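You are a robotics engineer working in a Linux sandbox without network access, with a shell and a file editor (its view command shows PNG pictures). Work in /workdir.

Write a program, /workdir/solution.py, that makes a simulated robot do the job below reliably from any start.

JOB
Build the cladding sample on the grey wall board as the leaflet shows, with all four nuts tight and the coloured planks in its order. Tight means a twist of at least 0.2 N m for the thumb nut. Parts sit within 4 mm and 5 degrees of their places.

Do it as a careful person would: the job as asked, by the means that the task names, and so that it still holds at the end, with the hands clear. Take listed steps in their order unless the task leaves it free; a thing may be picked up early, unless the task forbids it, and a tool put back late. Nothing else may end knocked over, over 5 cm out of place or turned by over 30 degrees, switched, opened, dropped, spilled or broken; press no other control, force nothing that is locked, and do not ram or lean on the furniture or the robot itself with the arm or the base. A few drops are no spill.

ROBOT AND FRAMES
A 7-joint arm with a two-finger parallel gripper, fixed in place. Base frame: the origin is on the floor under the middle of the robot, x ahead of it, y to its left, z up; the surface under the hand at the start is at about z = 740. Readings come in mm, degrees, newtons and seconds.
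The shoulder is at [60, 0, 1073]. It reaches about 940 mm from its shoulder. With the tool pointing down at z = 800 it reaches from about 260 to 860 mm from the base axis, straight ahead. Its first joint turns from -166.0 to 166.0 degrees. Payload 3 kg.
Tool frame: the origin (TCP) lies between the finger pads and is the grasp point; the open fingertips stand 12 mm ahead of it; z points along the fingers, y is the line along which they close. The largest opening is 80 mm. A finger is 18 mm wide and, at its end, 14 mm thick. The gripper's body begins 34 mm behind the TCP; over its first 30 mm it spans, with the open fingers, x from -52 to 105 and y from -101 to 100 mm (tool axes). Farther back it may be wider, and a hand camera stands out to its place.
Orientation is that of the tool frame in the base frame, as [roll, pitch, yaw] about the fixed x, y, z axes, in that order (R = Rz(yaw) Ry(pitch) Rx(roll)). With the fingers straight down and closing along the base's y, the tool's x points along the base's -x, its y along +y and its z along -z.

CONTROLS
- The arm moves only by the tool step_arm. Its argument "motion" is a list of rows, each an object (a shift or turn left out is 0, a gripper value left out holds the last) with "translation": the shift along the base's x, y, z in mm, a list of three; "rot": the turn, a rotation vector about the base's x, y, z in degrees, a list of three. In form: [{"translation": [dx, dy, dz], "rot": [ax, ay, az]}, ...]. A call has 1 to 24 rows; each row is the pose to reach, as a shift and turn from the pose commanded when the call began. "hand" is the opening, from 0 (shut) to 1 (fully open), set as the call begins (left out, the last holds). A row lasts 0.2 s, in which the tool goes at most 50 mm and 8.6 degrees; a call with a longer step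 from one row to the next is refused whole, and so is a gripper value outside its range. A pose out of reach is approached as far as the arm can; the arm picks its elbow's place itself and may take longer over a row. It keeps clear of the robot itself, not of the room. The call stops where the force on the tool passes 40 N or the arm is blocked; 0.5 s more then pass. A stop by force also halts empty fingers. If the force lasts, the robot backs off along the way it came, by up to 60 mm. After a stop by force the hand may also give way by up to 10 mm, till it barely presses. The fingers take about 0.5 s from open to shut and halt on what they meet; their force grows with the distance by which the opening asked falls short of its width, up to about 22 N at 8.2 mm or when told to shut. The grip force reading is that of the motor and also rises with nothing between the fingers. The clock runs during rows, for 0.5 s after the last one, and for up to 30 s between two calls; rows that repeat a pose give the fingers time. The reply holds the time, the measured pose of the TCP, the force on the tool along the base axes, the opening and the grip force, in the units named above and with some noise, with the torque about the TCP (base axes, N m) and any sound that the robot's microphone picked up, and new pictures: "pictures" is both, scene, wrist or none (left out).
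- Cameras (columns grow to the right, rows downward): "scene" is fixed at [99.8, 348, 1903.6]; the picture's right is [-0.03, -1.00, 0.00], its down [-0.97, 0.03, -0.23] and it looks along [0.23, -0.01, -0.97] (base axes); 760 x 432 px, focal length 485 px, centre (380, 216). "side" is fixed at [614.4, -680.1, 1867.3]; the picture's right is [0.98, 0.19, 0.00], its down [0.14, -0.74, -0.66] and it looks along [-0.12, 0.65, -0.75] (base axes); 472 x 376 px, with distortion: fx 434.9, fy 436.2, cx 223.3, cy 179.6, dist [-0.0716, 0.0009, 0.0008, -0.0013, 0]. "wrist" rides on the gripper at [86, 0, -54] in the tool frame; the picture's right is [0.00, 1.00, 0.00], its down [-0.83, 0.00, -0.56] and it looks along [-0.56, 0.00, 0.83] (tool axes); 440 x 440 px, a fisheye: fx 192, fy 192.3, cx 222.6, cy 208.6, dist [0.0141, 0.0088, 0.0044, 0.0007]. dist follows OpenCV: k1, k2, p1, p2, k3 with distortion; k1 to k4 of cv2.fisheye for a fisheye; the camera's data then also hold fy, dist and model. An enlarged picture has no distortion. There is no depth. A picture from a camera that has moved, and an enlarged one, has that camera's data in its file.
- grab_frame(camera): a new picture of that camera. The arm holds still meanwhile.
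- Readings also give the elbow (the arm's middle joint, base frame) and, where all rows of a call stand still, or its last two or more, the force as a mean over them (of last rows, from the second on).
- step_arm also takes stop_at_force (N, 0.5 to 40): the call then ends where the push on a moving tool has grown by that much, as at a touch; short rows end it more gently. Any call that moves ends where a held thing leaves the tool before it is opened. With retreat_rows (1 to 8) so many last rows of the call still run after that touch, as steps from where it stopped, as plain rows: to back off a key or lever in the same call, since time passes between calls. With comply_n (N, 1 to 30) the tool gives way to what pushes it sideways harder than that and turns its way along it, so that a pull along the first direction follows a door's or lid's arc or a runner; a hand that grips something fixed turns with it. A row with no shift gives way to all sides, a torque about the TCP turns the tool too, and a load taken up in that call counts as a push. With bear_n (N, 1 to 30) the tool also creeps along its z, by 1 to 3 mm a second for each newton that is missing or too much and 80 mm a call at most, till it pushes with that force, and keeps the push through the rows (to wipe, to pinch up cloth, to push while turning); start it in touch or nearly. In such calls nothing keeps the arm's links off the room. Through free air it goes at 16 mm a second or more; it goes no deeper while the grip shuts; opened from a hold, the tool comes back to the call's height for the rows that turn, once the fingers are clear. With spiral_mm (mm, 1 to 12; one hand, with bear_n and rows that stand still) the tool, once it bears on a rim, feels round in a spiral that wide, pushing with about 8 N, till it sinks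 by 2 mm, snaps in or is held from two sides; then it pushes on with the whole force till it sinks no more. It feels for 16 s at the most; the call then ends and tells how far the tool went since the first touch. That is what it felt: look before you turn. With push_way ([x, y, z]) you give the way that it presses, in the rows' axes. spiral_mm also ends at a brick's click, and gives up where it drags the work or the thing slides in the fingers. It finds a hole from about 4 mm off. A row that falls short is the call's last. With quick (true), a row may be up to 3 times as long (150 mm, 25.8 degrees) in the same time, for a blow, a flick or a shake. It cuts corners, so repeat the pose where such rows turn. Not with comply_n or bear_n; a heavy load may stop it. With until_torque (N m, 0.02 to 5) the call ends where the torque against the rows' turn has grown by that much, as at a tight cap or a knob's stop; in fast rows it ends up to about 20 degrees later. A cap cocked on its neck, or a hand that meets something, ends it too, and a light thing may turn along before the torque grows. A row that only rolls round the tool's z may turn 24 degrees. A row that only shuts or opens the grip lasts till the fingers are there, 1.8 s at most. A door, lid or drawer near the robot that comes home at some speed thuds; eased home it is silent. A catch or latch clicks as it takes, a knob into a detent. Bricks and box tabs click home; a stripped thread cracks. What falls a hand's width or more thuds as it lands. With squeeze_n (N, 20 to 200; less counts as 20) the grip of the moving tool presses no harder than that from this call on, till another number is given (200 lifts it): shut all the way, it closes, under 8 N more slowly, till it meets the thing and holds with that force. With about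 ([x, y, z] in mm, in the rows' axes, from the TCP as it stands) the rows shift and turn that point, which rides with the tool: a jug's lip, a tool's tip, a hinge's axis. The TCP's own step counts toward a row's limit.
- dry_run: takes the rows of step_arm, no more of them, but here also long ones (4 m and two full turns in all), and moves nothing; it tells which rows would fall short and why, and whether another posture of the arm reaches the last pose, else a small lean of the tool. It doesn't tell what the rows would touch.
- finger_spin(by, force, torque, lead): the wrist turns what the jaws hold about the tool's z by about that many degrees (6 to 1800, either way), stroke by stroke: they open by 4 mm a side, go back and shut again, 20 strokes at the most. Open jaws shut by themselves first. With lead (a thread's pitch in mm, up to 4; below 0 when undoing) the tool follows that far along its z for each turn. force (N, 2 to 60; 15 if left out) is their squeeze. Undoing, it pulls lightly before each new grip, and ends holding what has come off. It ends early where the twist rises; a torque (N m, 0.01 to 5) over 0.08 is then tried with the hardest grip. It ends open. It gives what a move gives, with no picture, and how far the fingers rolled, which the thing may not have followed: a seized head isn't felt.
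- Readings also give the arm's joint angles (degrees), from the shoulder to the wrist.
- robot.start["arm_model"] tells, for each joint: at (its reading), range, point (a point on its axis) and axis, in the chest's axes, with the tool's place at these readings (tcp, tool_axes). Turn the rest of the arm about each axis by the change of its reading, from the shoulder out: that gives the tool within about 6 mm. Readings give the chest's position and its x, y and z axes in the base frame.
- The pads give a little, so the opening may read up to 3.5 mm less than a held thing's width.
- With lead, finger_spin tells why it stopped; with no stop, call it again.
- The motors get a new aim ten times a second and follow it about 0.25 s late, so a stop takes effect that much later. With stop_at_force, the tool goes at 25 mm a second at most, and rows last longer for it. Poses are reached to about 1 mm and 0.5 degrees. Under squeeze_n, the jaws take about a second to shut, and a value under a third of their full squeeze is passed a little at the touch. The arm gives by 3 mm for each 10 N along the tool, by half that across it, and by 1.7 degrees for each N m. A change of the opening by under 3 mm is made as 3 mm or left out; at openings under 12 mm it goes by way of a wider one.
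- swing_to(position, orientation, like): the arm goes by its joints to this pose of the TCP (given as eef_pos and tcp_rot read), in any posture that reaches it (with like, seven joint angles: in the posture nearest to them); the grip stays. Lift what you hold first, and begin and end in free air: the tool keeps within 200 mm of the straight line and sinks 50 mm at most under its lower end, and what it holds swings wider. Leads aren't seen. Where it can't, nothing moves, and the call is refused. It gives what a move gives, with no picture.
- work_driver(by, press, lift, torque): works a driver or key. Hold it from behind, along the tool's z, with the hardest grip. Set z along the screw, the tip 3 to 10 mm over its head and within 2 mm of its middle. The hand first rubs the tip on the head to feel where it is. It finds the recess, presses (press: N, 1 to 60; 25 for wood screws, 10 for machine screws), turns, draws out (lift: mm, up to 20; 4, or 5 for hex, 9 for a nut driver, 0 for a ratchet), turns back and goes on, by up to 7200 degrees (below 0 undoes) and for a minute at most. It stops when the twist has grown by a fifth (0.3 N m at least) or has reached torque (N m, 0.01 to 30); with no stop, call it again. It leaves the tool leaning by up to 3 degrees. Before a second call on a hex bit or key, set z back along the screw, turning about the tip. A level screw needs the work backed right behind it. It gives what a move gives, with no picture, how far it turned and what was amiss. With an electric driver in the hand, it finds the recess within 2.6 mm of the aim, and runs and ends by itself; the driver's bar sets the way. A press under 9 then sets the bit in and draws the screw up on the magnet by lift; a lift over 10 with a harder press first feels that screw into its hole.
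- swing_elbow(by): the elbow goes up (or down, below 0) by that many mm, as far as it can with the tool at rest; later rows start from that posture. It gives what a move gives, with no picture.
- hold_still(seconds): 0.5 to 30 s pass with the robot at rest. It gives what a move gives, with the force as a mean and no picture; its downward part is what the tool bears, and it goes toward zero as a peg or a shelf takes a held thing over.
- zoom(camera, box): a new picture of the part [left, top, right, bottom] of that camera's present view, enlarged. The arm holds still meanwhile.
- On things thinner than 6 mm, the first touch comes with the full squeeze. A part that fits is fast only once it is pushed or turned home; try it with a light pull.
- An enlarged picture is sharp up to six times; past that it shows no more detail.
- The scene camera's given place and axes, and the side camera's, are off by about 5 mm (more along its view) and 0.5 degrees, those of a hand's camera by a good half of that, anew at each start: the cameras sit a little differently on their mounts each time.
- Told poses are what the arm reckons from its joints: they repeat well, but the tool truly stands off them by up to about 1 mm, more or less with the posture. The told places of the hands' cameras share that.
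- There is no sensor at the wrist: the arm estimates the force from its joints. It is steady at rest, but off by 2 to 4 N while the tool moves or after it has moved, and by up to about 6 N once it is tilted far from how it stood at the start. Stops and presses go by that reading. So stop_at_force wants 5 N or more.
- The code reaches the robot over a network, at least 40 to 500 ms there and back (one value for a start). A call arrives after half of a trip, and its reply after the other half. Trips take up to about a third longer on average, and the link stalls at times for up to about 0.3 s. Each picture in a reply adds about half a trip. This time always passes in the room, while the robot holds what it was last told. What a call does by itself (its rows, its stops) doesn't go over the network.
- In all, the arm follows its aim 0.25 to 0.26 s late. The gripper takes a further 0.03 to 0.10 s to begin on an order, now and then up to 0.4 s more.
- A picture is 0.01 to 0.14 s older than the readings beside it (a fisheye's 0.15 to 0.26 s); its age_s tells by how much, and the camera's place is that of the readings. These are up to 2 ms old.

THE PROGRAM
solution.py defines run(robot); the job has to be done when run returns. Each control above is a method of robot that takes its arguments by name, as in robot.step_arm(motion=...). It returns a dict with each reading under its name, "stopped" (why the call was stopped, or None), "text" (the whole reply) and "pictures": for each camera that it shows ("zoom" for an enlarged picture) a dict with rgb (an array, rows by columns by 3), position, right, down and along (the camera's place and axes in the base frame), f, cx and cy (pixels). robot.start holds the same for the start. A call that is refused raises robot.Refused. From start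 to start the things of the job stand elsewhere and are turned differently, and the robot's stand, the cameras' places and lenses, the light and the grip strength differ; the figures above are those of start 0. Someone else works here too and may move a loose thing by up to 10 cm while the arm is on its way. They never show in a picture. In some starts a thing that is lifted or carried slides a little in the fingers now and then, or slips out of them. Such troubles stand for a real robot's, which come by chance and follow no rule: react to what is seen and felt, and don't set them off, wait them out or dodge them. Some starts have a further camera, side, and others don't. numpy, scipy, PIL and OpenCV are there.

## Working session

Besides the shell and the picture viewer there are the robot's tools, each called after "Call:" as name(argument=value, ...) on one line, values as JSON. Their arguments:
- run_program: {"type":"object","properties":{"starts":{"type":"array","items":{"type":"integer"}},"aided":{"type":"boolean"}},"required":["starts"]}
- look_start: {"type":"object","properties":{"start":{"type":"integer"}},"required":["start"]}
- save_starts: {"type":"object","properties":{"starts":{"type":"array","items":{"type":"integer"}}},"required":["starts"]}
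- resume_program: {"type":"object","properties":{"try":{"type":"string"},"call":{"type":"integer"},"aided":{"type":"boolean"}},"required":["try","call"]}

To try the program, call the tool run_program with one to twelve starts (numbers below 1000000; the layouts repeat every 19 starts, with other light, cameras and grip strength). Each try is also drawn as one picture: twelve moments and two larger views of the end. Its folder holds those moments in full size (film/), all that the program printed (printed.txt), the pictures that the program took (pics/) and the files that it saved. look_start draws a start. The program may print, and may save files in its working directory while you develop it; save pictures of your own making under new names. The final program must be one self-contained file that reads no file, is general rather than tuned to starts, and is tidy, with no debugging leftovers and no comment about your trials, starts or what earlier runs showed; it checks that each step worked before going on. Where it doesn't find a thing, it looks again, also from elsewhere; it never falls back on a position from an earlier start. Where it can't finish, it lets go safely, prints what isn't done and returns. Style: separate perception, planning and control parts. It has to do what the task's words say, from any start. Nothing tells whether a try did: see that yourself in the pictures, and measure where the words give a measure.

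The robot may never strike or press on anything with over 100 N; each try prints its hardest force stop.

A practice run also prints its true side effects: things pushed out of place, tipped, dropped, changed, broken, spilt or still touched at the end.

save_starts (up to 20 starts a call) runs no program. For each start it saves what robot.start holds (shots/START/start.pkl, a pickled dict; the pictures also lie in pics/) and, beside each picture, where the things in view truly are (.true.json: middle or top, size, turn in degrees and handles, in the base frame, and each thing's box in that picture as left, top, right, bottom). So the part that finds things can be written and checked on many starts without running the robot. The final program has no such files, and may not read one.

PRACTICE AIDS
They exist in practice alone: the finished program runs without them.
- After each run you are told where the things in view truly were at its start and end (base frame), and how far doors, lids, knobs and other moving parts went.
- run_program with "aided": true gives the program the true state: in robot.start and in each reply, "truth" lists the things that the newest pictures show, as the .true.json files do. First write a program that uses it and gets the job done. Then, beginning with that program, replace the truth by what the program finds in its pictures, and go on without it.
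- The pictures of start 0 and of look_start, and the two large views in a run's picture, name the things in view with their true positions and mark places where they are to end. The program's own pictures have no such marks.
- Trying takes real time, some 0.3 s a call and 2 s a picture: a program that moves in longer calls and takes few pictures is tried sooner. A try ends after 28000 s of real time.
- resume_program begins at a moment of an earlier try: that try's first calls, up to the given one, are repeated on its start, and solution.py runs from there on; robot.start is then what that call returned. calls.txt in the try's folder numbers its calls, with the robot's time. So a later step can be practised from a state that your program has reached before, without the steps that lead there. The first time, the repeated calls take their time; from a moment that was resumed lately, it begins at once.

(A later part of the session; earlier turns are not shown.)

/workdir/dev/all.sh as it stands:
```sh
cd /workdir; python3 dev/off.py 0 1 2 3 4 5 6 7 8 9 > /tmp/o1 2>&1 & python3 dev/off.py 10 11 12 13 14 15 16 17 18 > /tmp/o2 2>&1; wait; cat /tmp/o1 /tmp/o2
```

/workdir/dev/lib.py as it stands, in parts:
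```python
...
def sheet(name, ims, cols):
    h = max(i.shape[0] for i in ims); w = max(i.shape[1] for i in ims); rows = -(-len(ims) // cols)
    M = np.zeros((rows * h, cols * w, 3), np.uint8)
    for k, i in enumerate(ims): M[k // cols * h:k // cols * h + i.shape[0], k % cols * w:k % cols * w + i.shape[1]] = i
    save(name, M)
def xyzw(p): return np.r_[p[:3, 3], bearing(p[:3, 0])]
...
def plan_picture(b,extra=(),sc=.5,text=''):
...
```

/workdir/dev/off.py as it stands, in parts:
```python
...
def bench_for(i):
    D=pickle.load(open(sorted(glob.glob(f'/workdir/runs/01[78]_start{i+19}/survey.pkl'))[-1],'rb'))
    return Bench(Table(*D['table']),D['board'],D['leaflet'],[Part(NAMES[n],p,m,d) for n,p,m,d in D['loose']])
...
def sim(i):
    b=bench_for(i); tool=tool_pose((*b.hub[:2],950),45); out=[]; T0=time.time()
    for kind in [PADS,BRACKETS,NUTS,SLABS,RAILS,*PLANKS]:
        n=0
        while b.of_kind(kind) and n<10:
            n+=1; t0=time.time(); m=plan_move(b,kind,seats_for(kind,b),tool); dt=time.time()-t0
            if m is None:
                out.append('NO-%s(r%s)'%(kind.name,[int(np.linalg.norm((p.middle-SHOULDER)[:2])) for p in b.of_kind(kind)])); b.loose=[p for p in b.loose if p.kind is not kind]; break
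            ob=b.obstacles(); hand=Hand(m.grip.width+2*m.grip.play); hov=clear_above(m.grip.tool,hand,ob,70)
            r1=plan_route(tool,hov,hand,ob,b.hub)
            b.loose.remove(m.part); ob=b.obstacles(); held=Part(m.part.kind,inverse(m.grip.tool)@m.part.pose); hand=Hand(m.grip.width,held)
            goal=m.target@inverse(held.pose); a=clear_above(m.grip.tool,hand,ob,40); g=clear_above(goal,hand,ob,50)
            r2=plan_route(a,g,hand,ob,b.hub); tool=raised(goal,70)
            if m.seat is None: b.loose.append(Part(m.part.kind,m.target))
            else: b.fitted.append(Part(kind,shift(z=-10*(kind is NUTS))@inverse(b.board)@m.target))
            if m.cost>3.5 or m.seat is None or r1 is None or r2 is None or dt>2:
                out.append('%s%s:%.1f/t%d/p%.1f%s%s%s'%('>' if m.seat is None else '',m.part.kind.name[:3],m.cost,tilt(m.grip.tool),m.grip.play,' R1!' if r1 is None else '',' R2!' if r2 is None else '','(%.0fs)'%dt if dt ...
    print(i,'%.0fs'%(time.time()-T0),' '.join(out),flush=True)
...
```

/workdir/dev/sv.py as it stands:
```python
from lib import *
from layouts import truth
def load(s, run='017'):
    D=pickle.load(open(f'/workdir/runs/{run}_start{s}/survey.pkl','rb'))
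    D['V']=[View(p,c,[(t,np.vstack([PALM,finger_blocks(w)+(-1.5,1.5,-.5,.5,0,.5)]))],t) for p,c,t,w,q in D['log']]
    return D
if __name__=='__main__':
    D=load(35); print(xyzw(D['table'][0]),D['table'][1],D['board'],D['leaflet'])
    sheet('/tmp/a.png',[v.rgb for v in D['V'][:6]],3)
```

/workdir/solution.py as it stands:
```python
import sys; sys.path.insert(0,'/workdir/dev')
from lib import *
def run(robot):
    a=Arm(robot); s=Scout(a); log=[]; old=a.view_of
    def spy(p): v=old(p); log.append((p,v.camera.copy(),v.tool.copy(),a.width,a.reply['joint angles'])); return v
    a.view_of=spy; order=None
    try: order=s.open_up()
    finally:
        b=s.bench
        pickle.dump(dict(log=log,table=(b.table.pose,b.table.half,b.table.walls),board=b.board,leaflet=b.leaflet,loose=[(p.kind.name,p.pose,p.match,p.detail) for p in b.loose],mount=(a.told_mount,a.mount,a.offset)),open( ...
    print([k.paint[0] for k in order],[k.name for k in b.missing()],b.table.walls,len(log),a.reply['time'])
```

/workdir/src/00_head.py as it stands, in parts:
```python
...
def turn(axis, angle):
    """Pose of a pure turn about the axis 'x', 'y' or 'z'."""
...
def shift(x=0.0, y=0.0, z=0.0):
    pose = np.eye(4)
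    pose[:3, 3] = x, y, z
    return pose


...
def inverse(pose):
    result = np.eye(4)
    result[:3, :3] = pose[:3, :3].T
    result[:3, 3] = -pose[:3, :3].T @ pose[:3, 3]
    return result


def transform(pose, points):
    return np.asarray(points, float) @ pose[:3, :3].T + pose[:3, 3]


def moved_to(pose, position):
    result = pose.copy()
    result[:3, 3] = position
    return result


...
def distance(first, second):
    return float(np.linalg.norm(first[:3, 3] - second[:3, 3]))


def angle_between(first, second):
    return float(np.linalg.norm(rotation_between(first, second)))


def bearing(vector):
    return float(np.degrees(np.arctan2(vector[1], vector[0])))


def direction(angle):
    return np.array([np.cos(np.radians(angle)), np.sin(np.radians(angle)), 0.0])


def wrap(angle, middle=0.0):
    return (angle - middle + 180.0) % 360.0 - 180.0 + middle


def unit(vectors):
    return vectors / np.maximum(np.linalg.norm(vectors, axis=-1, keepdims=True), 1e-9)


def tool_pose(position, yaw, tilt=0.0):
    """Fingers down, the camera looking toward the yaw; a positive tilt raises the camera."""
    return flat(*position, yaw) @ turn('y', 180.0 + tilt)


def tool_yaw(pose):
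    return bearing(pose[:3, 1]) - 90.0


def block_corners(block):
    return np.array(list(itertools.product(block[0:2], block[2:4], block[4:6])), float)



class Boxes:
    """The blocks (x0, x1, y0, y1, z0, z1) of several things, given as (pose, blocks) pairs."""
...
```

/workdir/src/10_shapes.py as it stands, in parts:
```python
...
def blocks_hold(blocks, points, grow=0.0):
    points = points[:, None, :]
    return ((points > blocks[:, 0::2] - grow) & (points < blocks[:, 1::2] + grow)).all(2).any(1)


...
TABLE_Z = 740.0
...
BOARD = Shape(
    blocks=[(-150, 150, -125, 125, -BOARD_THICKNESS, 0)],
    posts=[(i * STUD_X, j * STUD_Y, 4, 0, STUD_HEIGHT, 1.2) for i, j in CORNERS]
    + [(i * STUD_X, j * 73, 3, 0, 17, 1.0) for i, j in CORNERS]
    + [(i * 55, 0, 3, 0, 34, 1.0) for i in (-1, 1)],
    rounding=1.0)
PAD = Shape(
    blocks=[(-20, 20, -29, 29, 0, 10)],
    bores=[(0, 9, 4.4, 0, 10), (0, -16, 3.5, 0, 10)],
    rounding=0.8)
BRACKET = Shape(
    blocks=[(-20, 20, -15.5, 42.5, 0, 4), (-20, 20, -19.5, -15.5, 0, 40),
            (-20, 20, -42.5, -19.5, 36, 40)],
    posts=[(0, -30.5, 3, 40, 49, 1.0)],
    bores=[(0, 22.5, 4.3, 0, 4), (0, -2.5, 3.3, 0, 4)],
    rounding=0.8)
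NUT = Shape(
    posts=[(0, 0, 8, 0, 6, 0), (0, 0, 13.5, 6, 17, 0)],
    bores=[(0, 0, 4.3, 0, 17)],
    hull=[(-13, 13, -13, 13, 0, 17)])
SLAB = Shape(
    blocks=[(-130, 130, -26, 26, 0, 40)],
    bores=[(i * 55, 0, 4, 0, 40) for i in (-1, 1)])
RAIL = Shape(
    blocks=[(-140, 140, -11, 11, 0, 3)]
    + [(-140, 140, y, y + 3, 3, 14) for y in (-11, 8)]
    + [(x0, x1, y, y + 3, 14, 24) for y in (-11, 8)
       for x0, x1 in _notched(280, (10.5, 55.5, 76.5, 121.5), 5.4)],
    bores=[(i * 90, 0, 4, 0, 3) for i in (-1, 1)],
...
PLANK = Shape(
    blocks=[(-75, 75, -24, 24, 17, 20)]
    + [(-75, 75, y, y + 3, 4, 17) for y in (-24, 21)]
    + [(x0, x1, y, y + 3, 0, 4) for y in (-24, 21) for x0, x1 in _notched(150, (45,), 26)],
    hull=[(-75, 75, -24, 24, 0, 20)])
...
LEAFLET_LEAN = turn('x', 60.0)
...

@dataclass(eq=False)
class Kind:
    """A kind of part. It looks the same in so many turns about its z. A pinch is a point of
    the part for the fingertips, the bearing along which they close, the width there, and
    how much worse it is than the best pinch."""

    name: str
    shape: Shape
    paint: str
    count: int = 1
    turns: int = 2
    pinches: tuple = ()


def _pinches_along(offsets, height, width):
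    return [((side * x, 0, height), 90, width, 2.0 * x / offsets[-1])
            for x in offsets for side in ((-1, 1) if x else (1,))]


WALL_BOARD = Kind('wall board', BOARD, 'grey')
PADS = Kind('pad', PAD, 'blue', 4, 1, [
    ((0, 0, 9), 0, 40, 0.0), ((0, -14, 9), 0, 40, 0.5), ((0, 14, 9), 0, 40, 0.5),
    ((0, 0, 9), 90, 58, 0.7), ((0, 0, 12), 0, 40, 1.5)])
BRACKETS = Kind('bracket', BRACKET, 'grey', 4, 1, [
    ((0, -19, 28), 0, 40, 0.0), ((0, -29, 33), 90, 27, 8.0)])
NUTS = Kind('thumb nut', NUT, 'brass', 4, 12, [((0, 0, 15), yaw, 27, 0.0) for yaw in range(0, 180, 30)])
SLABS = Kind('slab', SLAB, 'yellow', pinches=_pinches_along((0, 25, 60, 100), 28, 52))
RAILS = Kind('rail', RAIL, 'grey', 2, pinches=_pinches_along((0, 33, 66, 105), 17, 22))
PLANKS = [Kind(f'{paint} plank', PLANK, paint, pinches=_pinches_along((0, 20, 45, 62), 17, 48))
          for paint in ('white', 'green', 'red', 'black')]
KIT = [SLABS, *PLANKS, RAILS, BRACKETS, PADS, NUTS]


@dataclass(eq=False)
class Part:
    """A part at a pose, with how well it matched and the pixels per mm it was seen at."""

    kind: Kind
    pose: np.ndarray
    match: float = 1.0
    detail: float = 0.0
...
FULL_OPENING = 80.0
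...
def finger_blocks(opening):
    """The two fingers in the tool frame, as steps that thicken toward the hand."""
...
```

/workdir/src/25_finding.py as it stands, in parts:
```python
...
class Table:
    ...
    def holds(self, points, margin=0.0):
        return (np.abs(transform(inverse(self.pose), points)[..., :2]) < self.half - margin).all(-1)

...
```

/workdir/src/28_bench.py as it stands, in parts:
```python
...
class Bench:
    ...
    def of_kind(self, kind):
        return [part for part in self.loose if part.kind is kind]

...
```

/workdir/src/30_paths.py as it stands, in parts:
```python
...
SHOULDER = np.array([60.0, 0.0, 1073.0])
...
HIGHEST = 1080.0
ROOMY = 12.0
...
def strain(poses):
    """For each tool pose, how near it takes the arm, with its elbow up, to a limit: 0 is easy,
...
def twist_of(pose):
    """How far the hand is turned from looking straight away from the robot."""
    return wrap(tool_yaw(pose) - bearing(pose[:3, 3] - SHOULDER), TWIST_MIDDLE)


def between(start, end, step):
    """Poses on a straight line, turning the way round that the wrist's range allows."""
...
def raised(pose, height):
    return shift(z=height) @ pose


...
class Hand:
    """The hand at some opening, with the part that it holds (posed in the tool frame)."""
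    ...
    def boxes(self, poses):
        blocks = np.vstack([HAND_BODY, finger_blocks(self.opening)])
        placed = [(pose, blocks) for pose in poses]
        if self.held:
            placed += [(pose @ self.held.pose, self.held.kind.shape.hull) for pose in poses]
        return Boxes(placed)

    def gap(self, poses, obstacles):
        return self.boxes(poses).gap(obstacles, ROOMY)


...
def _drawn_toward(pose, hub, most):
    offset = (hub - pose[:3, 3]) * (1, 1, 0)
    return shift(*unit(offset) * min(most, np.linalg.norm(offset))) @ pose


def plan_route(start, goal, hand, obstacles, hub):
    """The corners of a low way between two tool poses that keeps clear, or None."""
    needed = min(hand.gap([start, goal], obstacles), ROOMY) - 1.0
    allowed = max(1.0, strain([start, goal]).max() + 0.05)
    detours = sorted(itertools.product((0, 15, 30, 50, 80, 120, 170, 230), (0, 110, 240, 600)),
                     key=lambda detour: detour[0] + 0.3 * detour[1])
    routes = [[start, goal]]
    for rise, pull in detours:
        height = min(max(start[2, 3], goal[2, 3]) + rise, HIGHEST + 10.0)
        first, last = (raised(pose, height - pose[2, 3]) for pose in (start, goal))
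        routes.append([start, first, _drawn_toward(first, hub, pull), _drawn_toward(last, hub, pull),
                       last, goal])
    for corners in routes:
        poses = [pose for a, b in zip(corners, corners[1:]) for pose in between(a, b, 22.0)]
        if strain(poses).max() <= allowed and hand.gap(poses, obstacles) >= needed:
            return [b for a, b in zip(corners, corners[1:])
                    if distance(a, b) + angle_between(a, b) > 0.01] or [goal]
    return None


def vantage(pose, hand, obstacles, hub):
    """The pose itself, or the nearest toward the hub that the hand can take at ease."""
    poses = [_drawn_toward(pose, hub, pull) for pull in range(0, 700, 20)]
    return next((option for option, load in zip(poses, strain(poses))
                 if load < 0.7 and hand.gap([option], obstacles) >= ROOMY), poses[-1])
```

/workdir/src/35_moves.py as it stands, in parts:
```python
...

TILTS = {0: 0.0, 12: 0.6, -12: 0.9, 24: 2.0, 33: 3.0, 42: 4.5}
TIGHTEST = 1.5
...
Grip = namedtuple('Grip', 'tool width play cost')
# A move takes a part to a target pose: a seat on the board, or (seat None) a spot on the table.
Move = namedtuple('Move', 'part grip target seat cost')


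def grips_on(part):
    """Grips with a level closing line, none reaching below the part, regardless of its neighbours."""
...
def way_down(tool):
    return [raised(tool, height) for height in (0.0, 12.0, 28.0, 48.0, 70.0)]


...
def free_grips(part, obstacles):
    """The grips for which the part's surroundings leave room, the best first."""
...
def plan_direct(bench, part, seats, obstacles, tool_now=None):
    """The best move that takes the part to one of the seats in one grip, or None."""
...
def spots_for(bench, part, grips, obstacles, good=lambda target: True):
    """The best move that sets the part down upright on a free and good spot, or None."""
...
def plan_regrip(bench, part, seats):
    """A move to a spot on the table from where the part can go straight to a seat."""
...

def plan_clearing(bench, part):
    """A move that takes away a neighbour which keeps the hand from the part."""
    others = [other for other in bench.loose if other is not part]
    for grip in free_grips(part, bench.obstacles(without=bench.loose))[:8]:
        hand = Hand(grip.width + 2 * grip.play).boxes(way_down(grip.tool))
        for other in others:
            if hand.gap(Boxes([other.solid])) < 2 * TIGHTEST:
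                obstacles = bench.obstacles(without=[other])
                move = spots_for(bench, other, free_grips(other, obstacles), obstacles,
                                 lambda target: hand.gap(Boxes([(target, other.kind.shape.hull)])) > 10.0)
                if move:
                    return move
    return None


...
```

```bash
cd /workdir; for r in 012 013 014; do echo "== $r"; cat runs/${r}_start16/solution.py | cut -c1-260; cut -c1-200 runs/${r}_start16/printed.txt | tail -42; done | tail -130
```

```text
    x=X(robot,16); a=x.a
    a.mount,a.told_mount,x.board=pickle.load(open('/workdir/dev/state.pkl','rb'))
    try:
        v=a.look()
        G=grid(200,3)+[350,260,757]; G=G[v.sees(G)]; c=v.sample(v.levels,v.project(G)[None])[0]
        m=(c[:,0]>2*c[:,2])&(c[:,1]>1.6*c[:,2])&(c[:,1]>70); G=G[m]
        p=G[np.argmin(np.linalg.norm(G[:,:2]-[350,260],axis=1))]; p=G[np.linalg.norm(G-p,axis=1)<30].mean(0); print(p)
        nut=flat(p[0],p[1],740,45)
        rel=x.pick(NUT,nut,tool_pose((0,0,18),0),28,'nut')
        goal=flat(-90,98,24,90); t,rel=x.place(NUT,rel,goal,0,'nut')
        print('z rel',a.pose[2,3]-t[2,3])
        r=robot.finger_spin(by=360,lead=1.25); a._read(r); print(r['text']); print(xyzw(inverse(t)@a.pose))
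        v=a.look(transform(x.board@goal,NUT.corners*2)); save('my_n1.png',v.rgb)
        r=robot.finger_spin(by=1080,lead=1.25,torque=0.3); a._read(r); print(r['text']); print(xyzw(inverse(t)@a.pose))
        v=a.look(transform(x.board@goal,NUT.corners*2)); save('my_n2.png',v.rgb)
    finally: x.dump()
nut [310.01 291.17 740.    41.95] 0.76 174
st None
err [ 0.6  -0.5   0.4  -0.2  -0.3   0.04]
w 26.6 24.1 [-0.23  1.43 -0.02]
lifted force [-0.54  0.72 -1.88]
nut_held in hand [-0.49  0.27  0.66 -0.02  0.22 -0.  ] 0.79 147 w 26.6
nut_over in hand [ 0.    0.    0.01  0.01 -0.07 -0.  ] 0.76 149 w 26.6
board [ 1.26 -0.77  0.   -0.06] 0.6372881355932203 295
err [ 0.27  0.26  0.16  0.39 -0.04  0.08] [-0.7  1.9 -1.1]
stopped in row 4: the force on the tool changed by as much as was asked; the commanded pose now lies on the row's line, as far along as the tool got
end [ 0.06  0.19  0.76 -0.11 -0.14  0.08] [-1.   1.   1.6] [-0.19 -0.12  0.12] None
z rel -0.760629162224177
time: 133.3
eef_pos: [522.7, 481.6, 798.6]
tcp_rot: [179.9, 0.4, -135.4]
contact_force: [-0.6, 0.4, -0.8]
mean force: [-0.62, 0.36, -1.1]
torque: [-0.12, -0.16, -0.02]
gripper_width: 41.4
gripper_force: 0.1
joint angles: [30.4, 43.9, 17.3, 98.5, -18.5, 40.1, 12.7]
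elbow: [286.2, 160.9, 1245.9]
chest position: [0.0, 0.0, 1073.0]
chest axes: [[1.0, 0.0, 0.0], [0.0, 1.0, 0.0], [0.0, 0.0, 1.0]]
fingers rolled: 360.0
strokes: 4
[-0.34  1.6   3.57  0.08]
time: 193.5
eef_pos: [521.8, 482.1, 795.1]
tcp_rot: [179.3, -0.6, 103.9]
contact_force: [1.4, -0.3, -1.6]
mean force: [0.6, 0.06, -1.59]
torque: [-0.06, 0.08, 0.0]
gripper_width: 41.4
gripper_force: 0.0
joint angles: [55.5, 42.9, -10.1, 99.2, 11.3, 38.0, 115.3]
elbow: [227.1, 218.0, 1248.8]
chest position: [0.0, 0.0, 1073.0]
chest axes: [[1.0, 0.0, 0.0], [0.0, 1.0, 0.0], [0.0, 0.0, 1.0]]
fingers rolled: 1020.0
strokes: 7
[ -0.02   2.58   7.07 120.78]
== 014
import sys; sys.path.insert(0,'/workdir/dev')
from xp import *
def run(robot):
    st=pickle.load(open('/workdir/dev/state.pkl','rb'))
    x=X(robot,16) if 'wrist' in robot.start['pictures'] else None
    if x is None:
        robot.start['pictures']=robot.grab_frame(camera='wrist')['pictures']; x=X(robot,16)
    a=x.a; a.mount,a.told_mount,x.board=st
    try:
        base=a.pose.copy(); yaw=tool_yaw(base); p=base[:3,3].copy(); z0=p[2]
        nut=moved_to(flat(0,0,0,0),p-[0,0,17.5])
        def at(ang,z): return tool_pose((p[0],p[1],z),yaw+ang)
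        def rows(a0,a1,z0,z1,step):
            n=int(np.ceil(abs(a1-a0)/step)); return [at(a0+(a1-a0)*i/n,z0+(z1-z0)*i/n) for i in range(1,n+1)]
        z=z0; t0=time.time()
        a.follow(rows(0,50,z,z-1,8))
        z-=1
        for k in range(40):
            st=a.follow(rows(50,-50,z,z-.35,8),until_torque=0.3); z-=.35
            ang=wrap(tool_yaw(a.pose)-yaw)
            print(k,a.reply['time'],'ang',round(ang,1),'dp',a.pose[:3,3]-p,'F',a.force,'T',a.torque,a.reply.get('sound'),st and st[:70])
            a.set_opening(33,rows=2)
            a.follow(rows(ang,50,z,z,8)+[at(50,z)])
            if k%5==0 or st:
                v=a.look(transform(nut,NUT.corners*1.5)); f=fit_pose([v],NUT,nut,(1,1,3,0,0,0),slack=2); nut=f.pose
                print('   nut',nut[:3,3]-p,round(f.support,2),round(nut[2,3],2)); x.show(v,[(NUT,nut)],'n')
                z=nut[2,3]+18
            if st: 
                cnt=globals().get('cnt',0)+1; globals()['cnt']=cnt
                if cnt>=3: break
            a.set_opening(0,rows=3)
        print(time.time()-t0)
        a.move(shift(0,0,80)@a.pose)
    finally: x.dump()
0 112.6 ang -50.3 dp [-1.3  1.3 -2.7] F [-3.   4.1 -0.7] T [-0.04 -0.3   0.06] None None
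   nut [  0.72   3.14 -20.59] 0.86 780.91
1 121.9 ang -49.5 dp [-0.3  1.  -1.9] F [-2.2  2.4 -0.2] T [-0.09 -0.04 -0.01] None None
2 131.3 ang -50.0 dp [-1.5  1.2 -2.9] F [-2.1  2.4  0.2] T [-0.04  0.1  -0.05] None None
3 140.6 ang -49.7 dp [-1.9  1.5 -4.2] F [-4.4  3.2 -1.1] T [-0.23  0.13  0.05] None None
4 149.8 ang -50.3 dp [-0.9  1.5 -3.5] F [-2.1  5.1 -0.1] T [-0.21 -0.04  0.03] None None
5 159.3 ang -50.1 dp [-2.   1.6 -4.7] F [-3.4  3.5 -0.4] T [-0.14 -0.18 -0.09] None None
   nut [  2.31   3.16 -22.45] 0.85 779.05
6 169.7 ang -50.0 dp [-0.9  1.8 -3.7] F [-0.4  2.6  0.5] T [-0.21 -0.06  0.03] None None
7 178.7 ang -50.2 dp [-1.3  1.3 -5. ] F [-1.3  4.  -1.3] T [-0.14 -0.19  0.04] None None
8 188.1 ang -50.3 dp [-0.9  1.4 -5.3] F [-1.4  3.  -0.1] T [-0.1  -0.13 -0.03] None None
9 197.9 ang -50.1 dp [-1.6  1.5 -6.1] F [-2.4  2.1 -0.5] T [0.03 0.04 0.01] None None
10 206.9 ang -50.2 dp [-1.5  1.4 -6.1] F [-1.   4.3 -1.2] T [-0.19 -0.09  0.01] None None
   nut [  0.48   3.97 -24.09] 0.9 777.41
11 216.3 ang -49.9 dp [-0.9  1.4 -6.3] F [-6.4  1.8  0.3] T [-0.2  -0.33  0.02] None None
12 225.8 ang -49.6 dp [-1.9  1.5 -7.1] F [-6.6  2.4 -1.1] T [-0.12 -0.06  0.06] None None
13 236.1 ang -49.9 dp [-0.9  1.6 -6.7] F [-2.7  4.8 -0.5] T [-0.26 -0.14 -0.09] None None
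14 245.5 ang -50.1 dp [-0.9  1.6 -7.8] F [ 0.1  1.8 -2.8] T [ 0.16 -0.04  0.1 ] None None
15 254.9 ang -50.0 dp [-1.8  1.5 -7.3] F [-1.9  4.5  2.5] T [-0.16 -0.15  0.06] None None
   nut [  1.93   3.31 -25.57] 0.84 775.93
16 264.5 ang -50.0 dp [-2.4  1.7 -9.3] F [-3.8  5.4 -5.1] T [-0.18 -0.13  0.08] None None
17 274.1 ang -49.7 dp [-1.5  1.9 -6.6] F [-6.1  2.5  3.3] T [-0.13 -0.11 -0.03] None None
18 284.6 ang -49.9 dp [ -1.9   1.7 -10. ] F [-3.3  2.1 -1.1] T [ 0.18 -0.3   0.01] None None
19 294.9 ang -49.8 dp [ 0.2  1.7 -8. ] F [1.3 4.5 0.1] T [-0.17 -0.2  -0.01] None None
20 304.2 ang -49.6 dp [ -2.5   1.6 -10.2] F [-3.3  3.4 -1.1] T [-0.07 -0.12  0.03] None None
   nut [  1.19   3.2  -27.08] 0.85 774.42
21 313.8 ang -49.7 dp [-2.2  1.6 -9.5] F [-6.   3.6 -1. ] T [ 0.   -0.27  0.12] None None
22 323.2 ang -49.9 dp [-1.4  2.  -9.9] F [-3.5  2.  -0.2] T [-0.17 -0.05  0.16] None None
23 332.6 ang -49.6 dp [ -1.6   2.1 -10.4] F [-0.1  5.5  0.4] T [-0.24 -0.18  0.06] None None
24 340.4 ang 32.4 dp [ 0.6 -1.8 -9.7] F [ 2.1  1.5 -1.5] T [-0.14  0.08 -0.15] None stopped in row 3: the torque grew by the amount asked; the commanded p
   nut [  2.49   3.22 -28.11] 0.9 773.39
25 345.7 ang 33.0 dp [  0.3  -0.9 -10.3] F [ 0.1  1.2 -0.4] T [-0.27  0.08 -0.11] None stopped in row 3: the torque grew by the amount asked; the commanded p
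   nut [  1.79   3.26 -28.25] 0.88 773.25
26 354.3 ang -50.1 dp [  0.    1.3 -10.4] F [-1.4  5.3 -0.1] T [-0.34 -0.07  0.02] None None
27 362.4 ang 30.5 dp [ -0.6  -0.1 -10.6] F [-2.   1.3 -0.9] T [-0.23 -0.14  0.04] None stopped in row 3: the torque grew by the amount asked; the commanded p
   nut [  0.66   3.13 -28.07] 0.86 773.43
466.20292019844055
```

```bash
cd /workdir; python3 - <<'E'
p='src/10_shapes.py'; s=open(p).read()
a=s.index('@dataclass(eq=False)\nclass Kind'); b=s.index('@dataclass(eq=False)\nclass Part')
s=s[:a]+'''@dataclass(eq=False)
class Kind:
    """A kind of part. It looks the same in so many turns about its z, and on its way down it
    meets its pins or notches at the entry height over its seat. A pinch is a point of the part
    for the fingertips, the bearing along which they close, the width there, and how much worse
    it is than the best pinch. A press is a point on which they can bear to drag it."""

    name: str
    shape: Shape
    paint: str
    count: int = 1
    turns: int = 2
    entry: float = 0.0
    pinches: tuple = ()
    presses: tuple = ()


def _pinches_along(offsets, height, width):
    return [((side * x, 0, height), 90, width, 2.0 * x / offsets[-1])
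            for x in offsets for side in ((-1, 1) if x else (1,))]


WALL_BOARD = Kind('wall board', BOARD, 'grey')
PADS = Kind(
    'pad', PAD, 'blue', count=4, turns=1, entry=24.0,
    pinches=[((0, 0, 9), 0, 40, 0.0), ((0, -14, 9), 0, 40, 0.5), ((0, 14, 9), 0, 40, 0.5),
             ((0, 0, 9), 90, 58, 0.7), ((0, 0, 12), 0, 40, 1.5)],
    presses=list(itertools.product((-7, 0, 7), (-15, 0, 15), (10,))))
BRACKETS = Kind(
    'bracket', BRACKET, 'grey', count=4, turns=1, entry=14.0,
    pinches=[((0, -19, 28), 0, 40, 0.0)],
    presses=list(itertools.product((-7, 0, 7), (12, 22, 32), (4,))))
NUTS = Kind(
    'thumb nut', NUT, 'brass', count=4, turns=12,
    pinches=[((0, 0, 15), yaw, 27, 0.0) for yaw in range(0, 180, 30)],
    presses=[(0, 0, 17)])
SLABS = Kind(
    'slab', SLAB, 'yellow', entry=34.0,
    pinches=_pinches_along((0, 25, 60, 100), 28, 52),
    presses=list(itertools.product((-85, -25, 25, 85), (-13, 0, 13), (40,))))
RAILS = Kind(
    'rail', RAIL, 'grey', count=2, entry=9.0,
    pinches=_pinches_along((0, 33, 66, 105, 128), 17, 22))
PLANKS = [Kind(
    f'{paint} plank', PLANK, paint, entry=14.0,
    pinches=_pinches_along((0, 20, 45, 62), 17, 48),
    presses=list(itertools.product((-50, -25, 0, 25, 50), (-8, 0, 8), (20,))))
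    for paint in ('white', 'green', 'red', 'black')]
KIT = [SLABS, *PLANKS, RAILS, BRACKETS, PADS, NUTS]


'''+s[b:]
open(p,'w').write(s)

p='src/30_paths.py'; s=open(p).read()
a=s.index('def plan_route'); b=s.index('def vantage')
s=s[:a]+'''def _eased(pose, height, hub, pull):
    """The pose at this height, drawn toward the hub, and upright if drawn at all."""
    position = _drawn_toward(raised(pose, height - pose[2, 3]), hub, pull)[:3, 3]
    return tool_pose(position, tool_yaw(pose)) if pull else moved_to(pose, position)


def plan_route(start, goal, hand, obstacles, hub):
    """The corners of a low way between two tool poses that keeps clear, or None."""
    needed = min(hand.gap([start, goal], obstacles), ROOMY) - 1.0
    allowed = max(1.0, strain([start, goal]).max() + 0.05)
    pulls = itertools.product((0, 130, 260, 600), repeat=2)
    detours = sorted(itertools.product((0, 15, 30, 50, 80, 120, 170, 230), pulls),
                     key=lambda detour: detour[0] + 0.15 * sum(detour[1]))
    routes = [[start, goal]]
    for rise, (out, back) in detours:
        height = min(max(start[2, 3], goal[2, 3]) + rise, HIGHEST + 10.0)
        stops = (start, 0), (start, out), (goal, back), (goal, 0)
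        routes.append([start] + [_eased(pose, height, hub, pull) for pose, pull in stops] + [goal])
    for corners in routes:
        poses = [pose for a, b in zip(corners, corners[1:]) for pose in between(a, b, 22.0)]
        if strain(poses).max() <= allowed and hand.gap(poses, obstacles) >= needed:
            return [b for a, b in zip(corners, corners[1:])
                    if distance(a, b) + angle_between(a, b) > 0.01] or [goal]
    return None


'''+s[b:]
open(p,'w').write(s)

p='src/35_moves.py'; s=open(p).read()
s=s.replace("TILTS = {0: 0.0, 12: 0.6, -12: 0.9, 24: 2.0, 33: 3.0, 42: 4.5}","TILTS = {0: 0.0, 12: 0.6, -12: 0.9, 24: 2.0, 33: 3.0}\nPRESS_TILTS = (0, 12, 22, 30, 37)")
s=s.replace('''Move = namedtuple('Move', 'part grip target seat cost')
''','''Move = namedtuple('Move', 'part grip target seat cost')
# A drag bears on a part with the shut fingers, in the grip's tool pose, and slides it along.
Drag = namedtuple('Drag', 'part grip slide cost')
''')
a=s.index('def plan_clearing')
s=s[:a]+'''def presses_on(part, obstacles):
    """Poses, as grips of no width, in which the shut fingertips bear on the part; the best first.
    Each comes with the point that it bears on."""
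    tips = np.vstack([block_corners(block) for block in finger_blocks(0.0)[[0, 4]]])
    away, options = bearing(part.middle - SHOULDER), []
    for tilt, aside, roll in itertools.product(PRESS_TILTS, (0, -25, 25), range(0, 360, 30)):
        axes = turn('z', away + aside) @ turn('y', 180.0 - tilt) @ turn('z', roll - aside)
        corners = transform(axes, tips)
        lowest = corners[corners[:, 2] < corners[:, 2].min() + 1.0].mean(0)
        for point in transform(part.pose, np.reshape(part.kind.presses, (-1, 3))):
            cost = tilt / 30.0 + abs(axes[2, 1]) * 3.0 + np.linalg.norm(point - part.middle) / 60.0
            options.append((Grip(moved_to(axes, point - lowest), 0.0, 0.0, cost), point))
    loads = strain([press.tool for press, _ in options]) if options else []
    options = [(press._replace(cost=press.cost + 3.0 * load ** 2), point)
               for (press, point), load in zip(options, loads) if load <= 1.0]
    hand, itself = Hand(0.0), Boxes([part.solid])
    clear = ((press, point) for press, point in sorted(options, key=lambda option: option[0].cost)
             if hand.gap(way_down(raised(press.tool, 5.0)), itself) > 4.0
             and hand.gap(way_down(press.tool), obstacles) > 5.0)
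    return list(itertools.islice(clear, 25))


def along(pose, slide):
    return [shift(*part * slide) @ pose for part in np.linspace(0.0, 1.0, 9)]


def stays_upright(part, point, slide):
    """Whether the part slides rather than tips over when it is dragged by this point."""
    centre = point + (point[2] - TABLE_Z) * (0.7 * unit(slide) - UP) + 3.0 * UP
    return blocks_hold(part.kind.shape.hull - (-3, 3, -3, 3, 0, 0),
                       transform(inverse(part.pose), [centre]))[0]


def plan_drag(bench, part, obstacles):
    """The best drag that takes the part to where it can be gripped, or None."""
    presses, shape = presses_on(part, obstacles), part.kind.shape
    needed = min(Boxes([(raised(part.pose, 5.0), shape.hull)]).gap(obstacles), 8.0) - 0.5
    best = Drag(part, None, None, np.inf)
    for length, heading in itertools.product((35, 60, 90, 125, 170), range(0, 360, 15)) if presses else ():
        slide = length * direction(heading)
        swept = [(raised(pose, 5.0), shape.hull) for pose in along(part.pose, slide)]
        moved = Part(part.kind, shift(*slide) @ part.pose)
        effort = length / 70.0
        if (effort >= best.cost or Boxes(swept).gap(obstacles) < needed
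                or not bench.table.holds(transform(moved.pose, shape.corners), 10.0).all()):
            continue
        grips = free_grips(moved, obstacles)
        for press, point in presses if grips else ():
            cost, tools = effort + grips[0].cost + press.cost, along(press.tool, slide)
            if cost >= best.cost:
                break
            if (stays_upright(part, point, slide) and strain(tools).max() <= 1.0
                    and Hand(0.0).gap(tools + way_down(tools[-1]), obstacles) > 5.0):
                best = Drag(part, press, slide, cost)
    return best if best.grip else None


def spaces_wanted(bench, part):
    """The spaces that the ways of getting at the part would take up if it had no neighbours."""
    fixed = bench.obstacles(without=bench.loose)
    for grip in free_grips(part, fixed)[:8]:
        yield Hand(grip.width + 2 * grip.play).boxes(way_down(grip.tool))
    drag = plan_drag(bench, part, fixed)
    if drag:
        tools = along(drag.grip.tool, drag.slide)
        held = Part(part.kind, inverse(tools[0]) @ part.pose)
        yield Hand(FULL_OPENING, held).boxes(way_down(tools[0]) + tools + way_down(tools[-1]))


def plan_clearing(bench, part):
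    """A move that takes away a neighbour which keeps the hand from the part."""
    for space in spaces_wanted(bench, part):
        for other in bench.loose:
            if other is part or space.gap(Boxes([other.solid])) > 8.0:
                continue
            obstacles = bench.obstacles(without=[other])
            move = spots_for(bench, other, free_grips(other, obstacles), obstacles,
                             lambda target: space.gap(Boxes([(target, other.kind.shape.hull)])) > 12.0)
            move = move or plan_drag(bench, other, obstacles)
            if move:
                return move
    return None


def plan_move(bench, kind, seats, tool_now):
    """The next move or drag toward getting a part of this kind onto one of the seats, or None."""
    parts = sorted(bench.of_kind(kind), key=lambda part: np.linalg.norm(part.middle - bench.hub))
    around = {part: bench.obstacles(without=[part]) for part in parts}
    direct = [plan_direct(bench, part, seats, around[part], tool_now) for part in parts]
    best = min(filter(None, direct), key=lambda move: move.cost, default=None)
    if best and best.cost < 7.0:
        return best
    regrips = (plan_regrip(bench, part, seats) for part in parts)
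    drags = (plan_drag(bench, part, around[part]) for part in parts)
    clearings = (plan_clearing(bench, part) for part in parts)
    return next(filter(None, itertools.chain(regrips, [best], drags, clearings)), None)
'''
open(p,'w').write(s)

p='dev/off.py'; s=open(p).read()
s=s.replace('''            b.loose.remove(m.part)''','''            if isinstance(m,Drag):
                m.part.pose=shift(*m.slide)@m.part.pose; tool=raised(shift(*m.slide)@m.grip.tool,70)
                out.append('DRAG-%s:%.1f/t%.0f/tw%.0f/s%.2f/L%.0f%s(%.0fs)'%(m.part.kind.name[:3],m.cost,np.degrees(np.arccos(-m.grip.tool[2,2])),twist_of(m.grip.tool),strain([m.grip.tool])[0],np.linalg.norm(m.slide),' R1!' if r1 is None else '',dt)); continue
            b.loose.remove(m.part)''')
open(p,'w').write(s)
E
bash dev/all.sh
```

```text
0 3s DRAG-pad:0.9/t0/tw40/s0.00/L60(1s)
1 3s DRAG-pad:3.9/t22/tw-28/s0.48/L90(1s) DRAG-bra:4.3/t37/tw179/s0.50/L125(0s)
2 2s bra:3.9/t-12/p6.0 >red:4.6/t24/p6.0 bla:3.8/t0/p6.0
3 2s pad:6.9/t24/p6.0 DRAG-bra:4.6/t30/tw58/s0.42/L90(1s) red:6.7/t-12/p6.0
4 3s NO-bracket(r[873]) DRAG-whi:9.0/t37/tw182/s0.88/L90(1s) whi:4.6/t24/p6.0
5 4s pad:3.5/t12/p6.0 DRAG-bra:1.0/t0/tw-50/s0.00/L35(0s) DRAG-bra:1.8/t0/tw52/s0.00/L90(0s) DRAG-sla:3.8/t22/tw0/s0.23/L60(0s) sla:7.5/t-12/p2.6 gre:3.6/t0/p6.0 >red:7.5/t33/p6.0 R1! R2!
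6 2s NO-bracket(r[806])
7 2s pad:3.7/t12/p6.0 rai:3.7/t0/p2.9 DRAG-whi:3.6/t22/tw0/s0.43/L60(0s) gre:3.7/t0/p6.0
8 3s NO-bracket(r[859]) DRAG-red:1.8/t22/tw0/s0.00/L60(1s)
9 8s >bra:0.9/t0/p6.0 DRAG-bra:1.5/t12/tw18/s0.04/L35(1s) DRAG-bra:1.0/t0/tw49/s0.17/L35(2s) DRAG-pad:6.0/t30/tw179/s0.81/L125(1s) DRAG-bra:0.9/t0/tw10/s0.00/L35(0s) gre:3.8/t0/p6.0 >red:8.2/t33/p6.0 R1! R2! red:3.7/t0/p6.0
10 3s DRAG-bra:0.9/t0/tw0/s0.00/L35(0s) DRAG-red:3.1/t37/tw0/s0.15/L90(1s)
11 3s DRAG-bra:1.9/t12/tw30/s0.30/L35(1s) NO-bracket(r[883]) DRAG-red:1.8/t22/tw0/s0.00/L60(1s)
12 2s pad:4.6/t-12/p6.0 DRAG-bra:0.9/t0/tw-20/s0.00/L35(0s) gre:3.5/t0/p6.0 red:4.9/t-12/p6.0
13 2s >pad:6.2/t33/p6.0 DRAG-bra:3.7/t30/tw179/s0.45/L90(0s) red:3.8/t0/p6.0
14 4s DRAG-pad:5.0/t22/tw49/s0.63/L60(2s) pad:3.9/t-12/p6.0 NO-bracket(r[846]) gre:3.6/t0/p6.0
15 3s DRAG-bra:2.3/t22/tw1/s0.00/L60(0s) DRAG-red:2.7/t37/tw0/s0.06/L90(1s)
16 2s bra:4.1/t-12/p6.0 DRAG-bra:3.2/t22/tw1/s0.07/L125(0s) >red:4.9/t-12/p6.0
17 3s DRAG-pad:1.5/t0/tw30/s0.00/L35(1s) >pad:0.8/t0/p6.0 pad:4.6/t12/p6.0 DRAG-bra:3.4/t22/tw-0/s0.28/L125(0s) red:4.4/t0/p6.0
18 3s >bra:1.1/t12/p6.0 >pad:6.4/t24/p6.0 DRAG-bra:2.2/t12/tw18/s0.23/L60(0s) DRAG-red:2.5/t22/tw-1/s0.12/L90(1s)
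```

```bash
cd /workdir; sed -i 's/pinches=\[((0, -19, 28), 0, 40, 0.0)\],/pinches=[((0, -19, 28), 0, 40, 0.0), ((0, -31, 37), 0, 40, 2.0)],/' src/10_shapes.py; sed -i 's/24: 2.0, 33: 3.0}/24: 2.0, 33: 3.0, 42: 4.5}/' src/35_moves.py; python3 dev/off.py 4 6 8 11 14
cat > dev/t9.py <<'E'
from off import *
ims=[]
for i in (4,8,11,14):
    b=bench_for(i); p=max(b.of_kind(BRACKETS),key=lambda p:np.linalg.norm(p.middle-SHOULDER)); ob=b.obstacles(without=b.loose)
    print(i,'r',np.linalg.norm((p.middle-SHOULDER)[:2]).round(),'foot dir vs away',wrap(bearing(p.pose[:3,1])-bearing(p.middle-SHOULDER)).__round__(),'grips',len(grips_on(p)),'presses',len(presses_on(p,ob)), 'in leaflet',xyzw(inverse(b.leaflet@inverse(LEAFLET_LEAN))@p.pose))
    ims.append(plan_picture(b,text=str(i)))
sheet('/tmp/a.png',ims,2)
b=bench_for(5); p=b.of_kind(PLANKS[2])[0]; g=free_grips(p,b.obstacles(without=b.loose))[0]
print(tilt(g.tool),twist_of(g.tool),strain([raised(g.tool,h) for h in (0,20,40,70,100,150)]))
E
python3 dev/t9.py
```

```text
4 3s NO-bracket(r[873]) DRAG-whi:9.0/t37/tw182/s0.88/L90(1s) whi:4.6/t24/p6.0
6 2s >bra:6.7/t33/p6.0
8 3s NO-bracket(r[859]) DRAG-red:1.8/t22/tw0/s0.00/L60(1s)
11 3s bra:6.6/t33/p6.0 >bra:9.6/t42/p6.0 DRAG-red:1.8/t22/tw0/s0.00/L60(1s)
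14 4s DRAG-pad:5.0/t22/tw49/s0.63/L60(2s) pad:3.9/t-12/p6.0 NO-bracket(r[846]) gre:3.6/t0/p6.0
4 r 874.0 foot dir vs away -124 grips 0 presses 1 in leaflet [-327.86   70.96    0.   -104.45]
8 r 859.0 foot dir vs away 19 grips 1 presses 0 in leaflet [-322.37   36.84    0.     32.74]
11 r 883.0 foot dir vs away -19 grips 5 presses 0 in leaflet [-309.79   64.78    0.     -0.05]
14 r 846.0 foot dir vs away 36 grips 3 presses 0 in leaflet [-290.91   58.8     0.     59.56]
33 223.7771610475212 [0.86 0.88 0.89 0.92 0.96 1.04]
```

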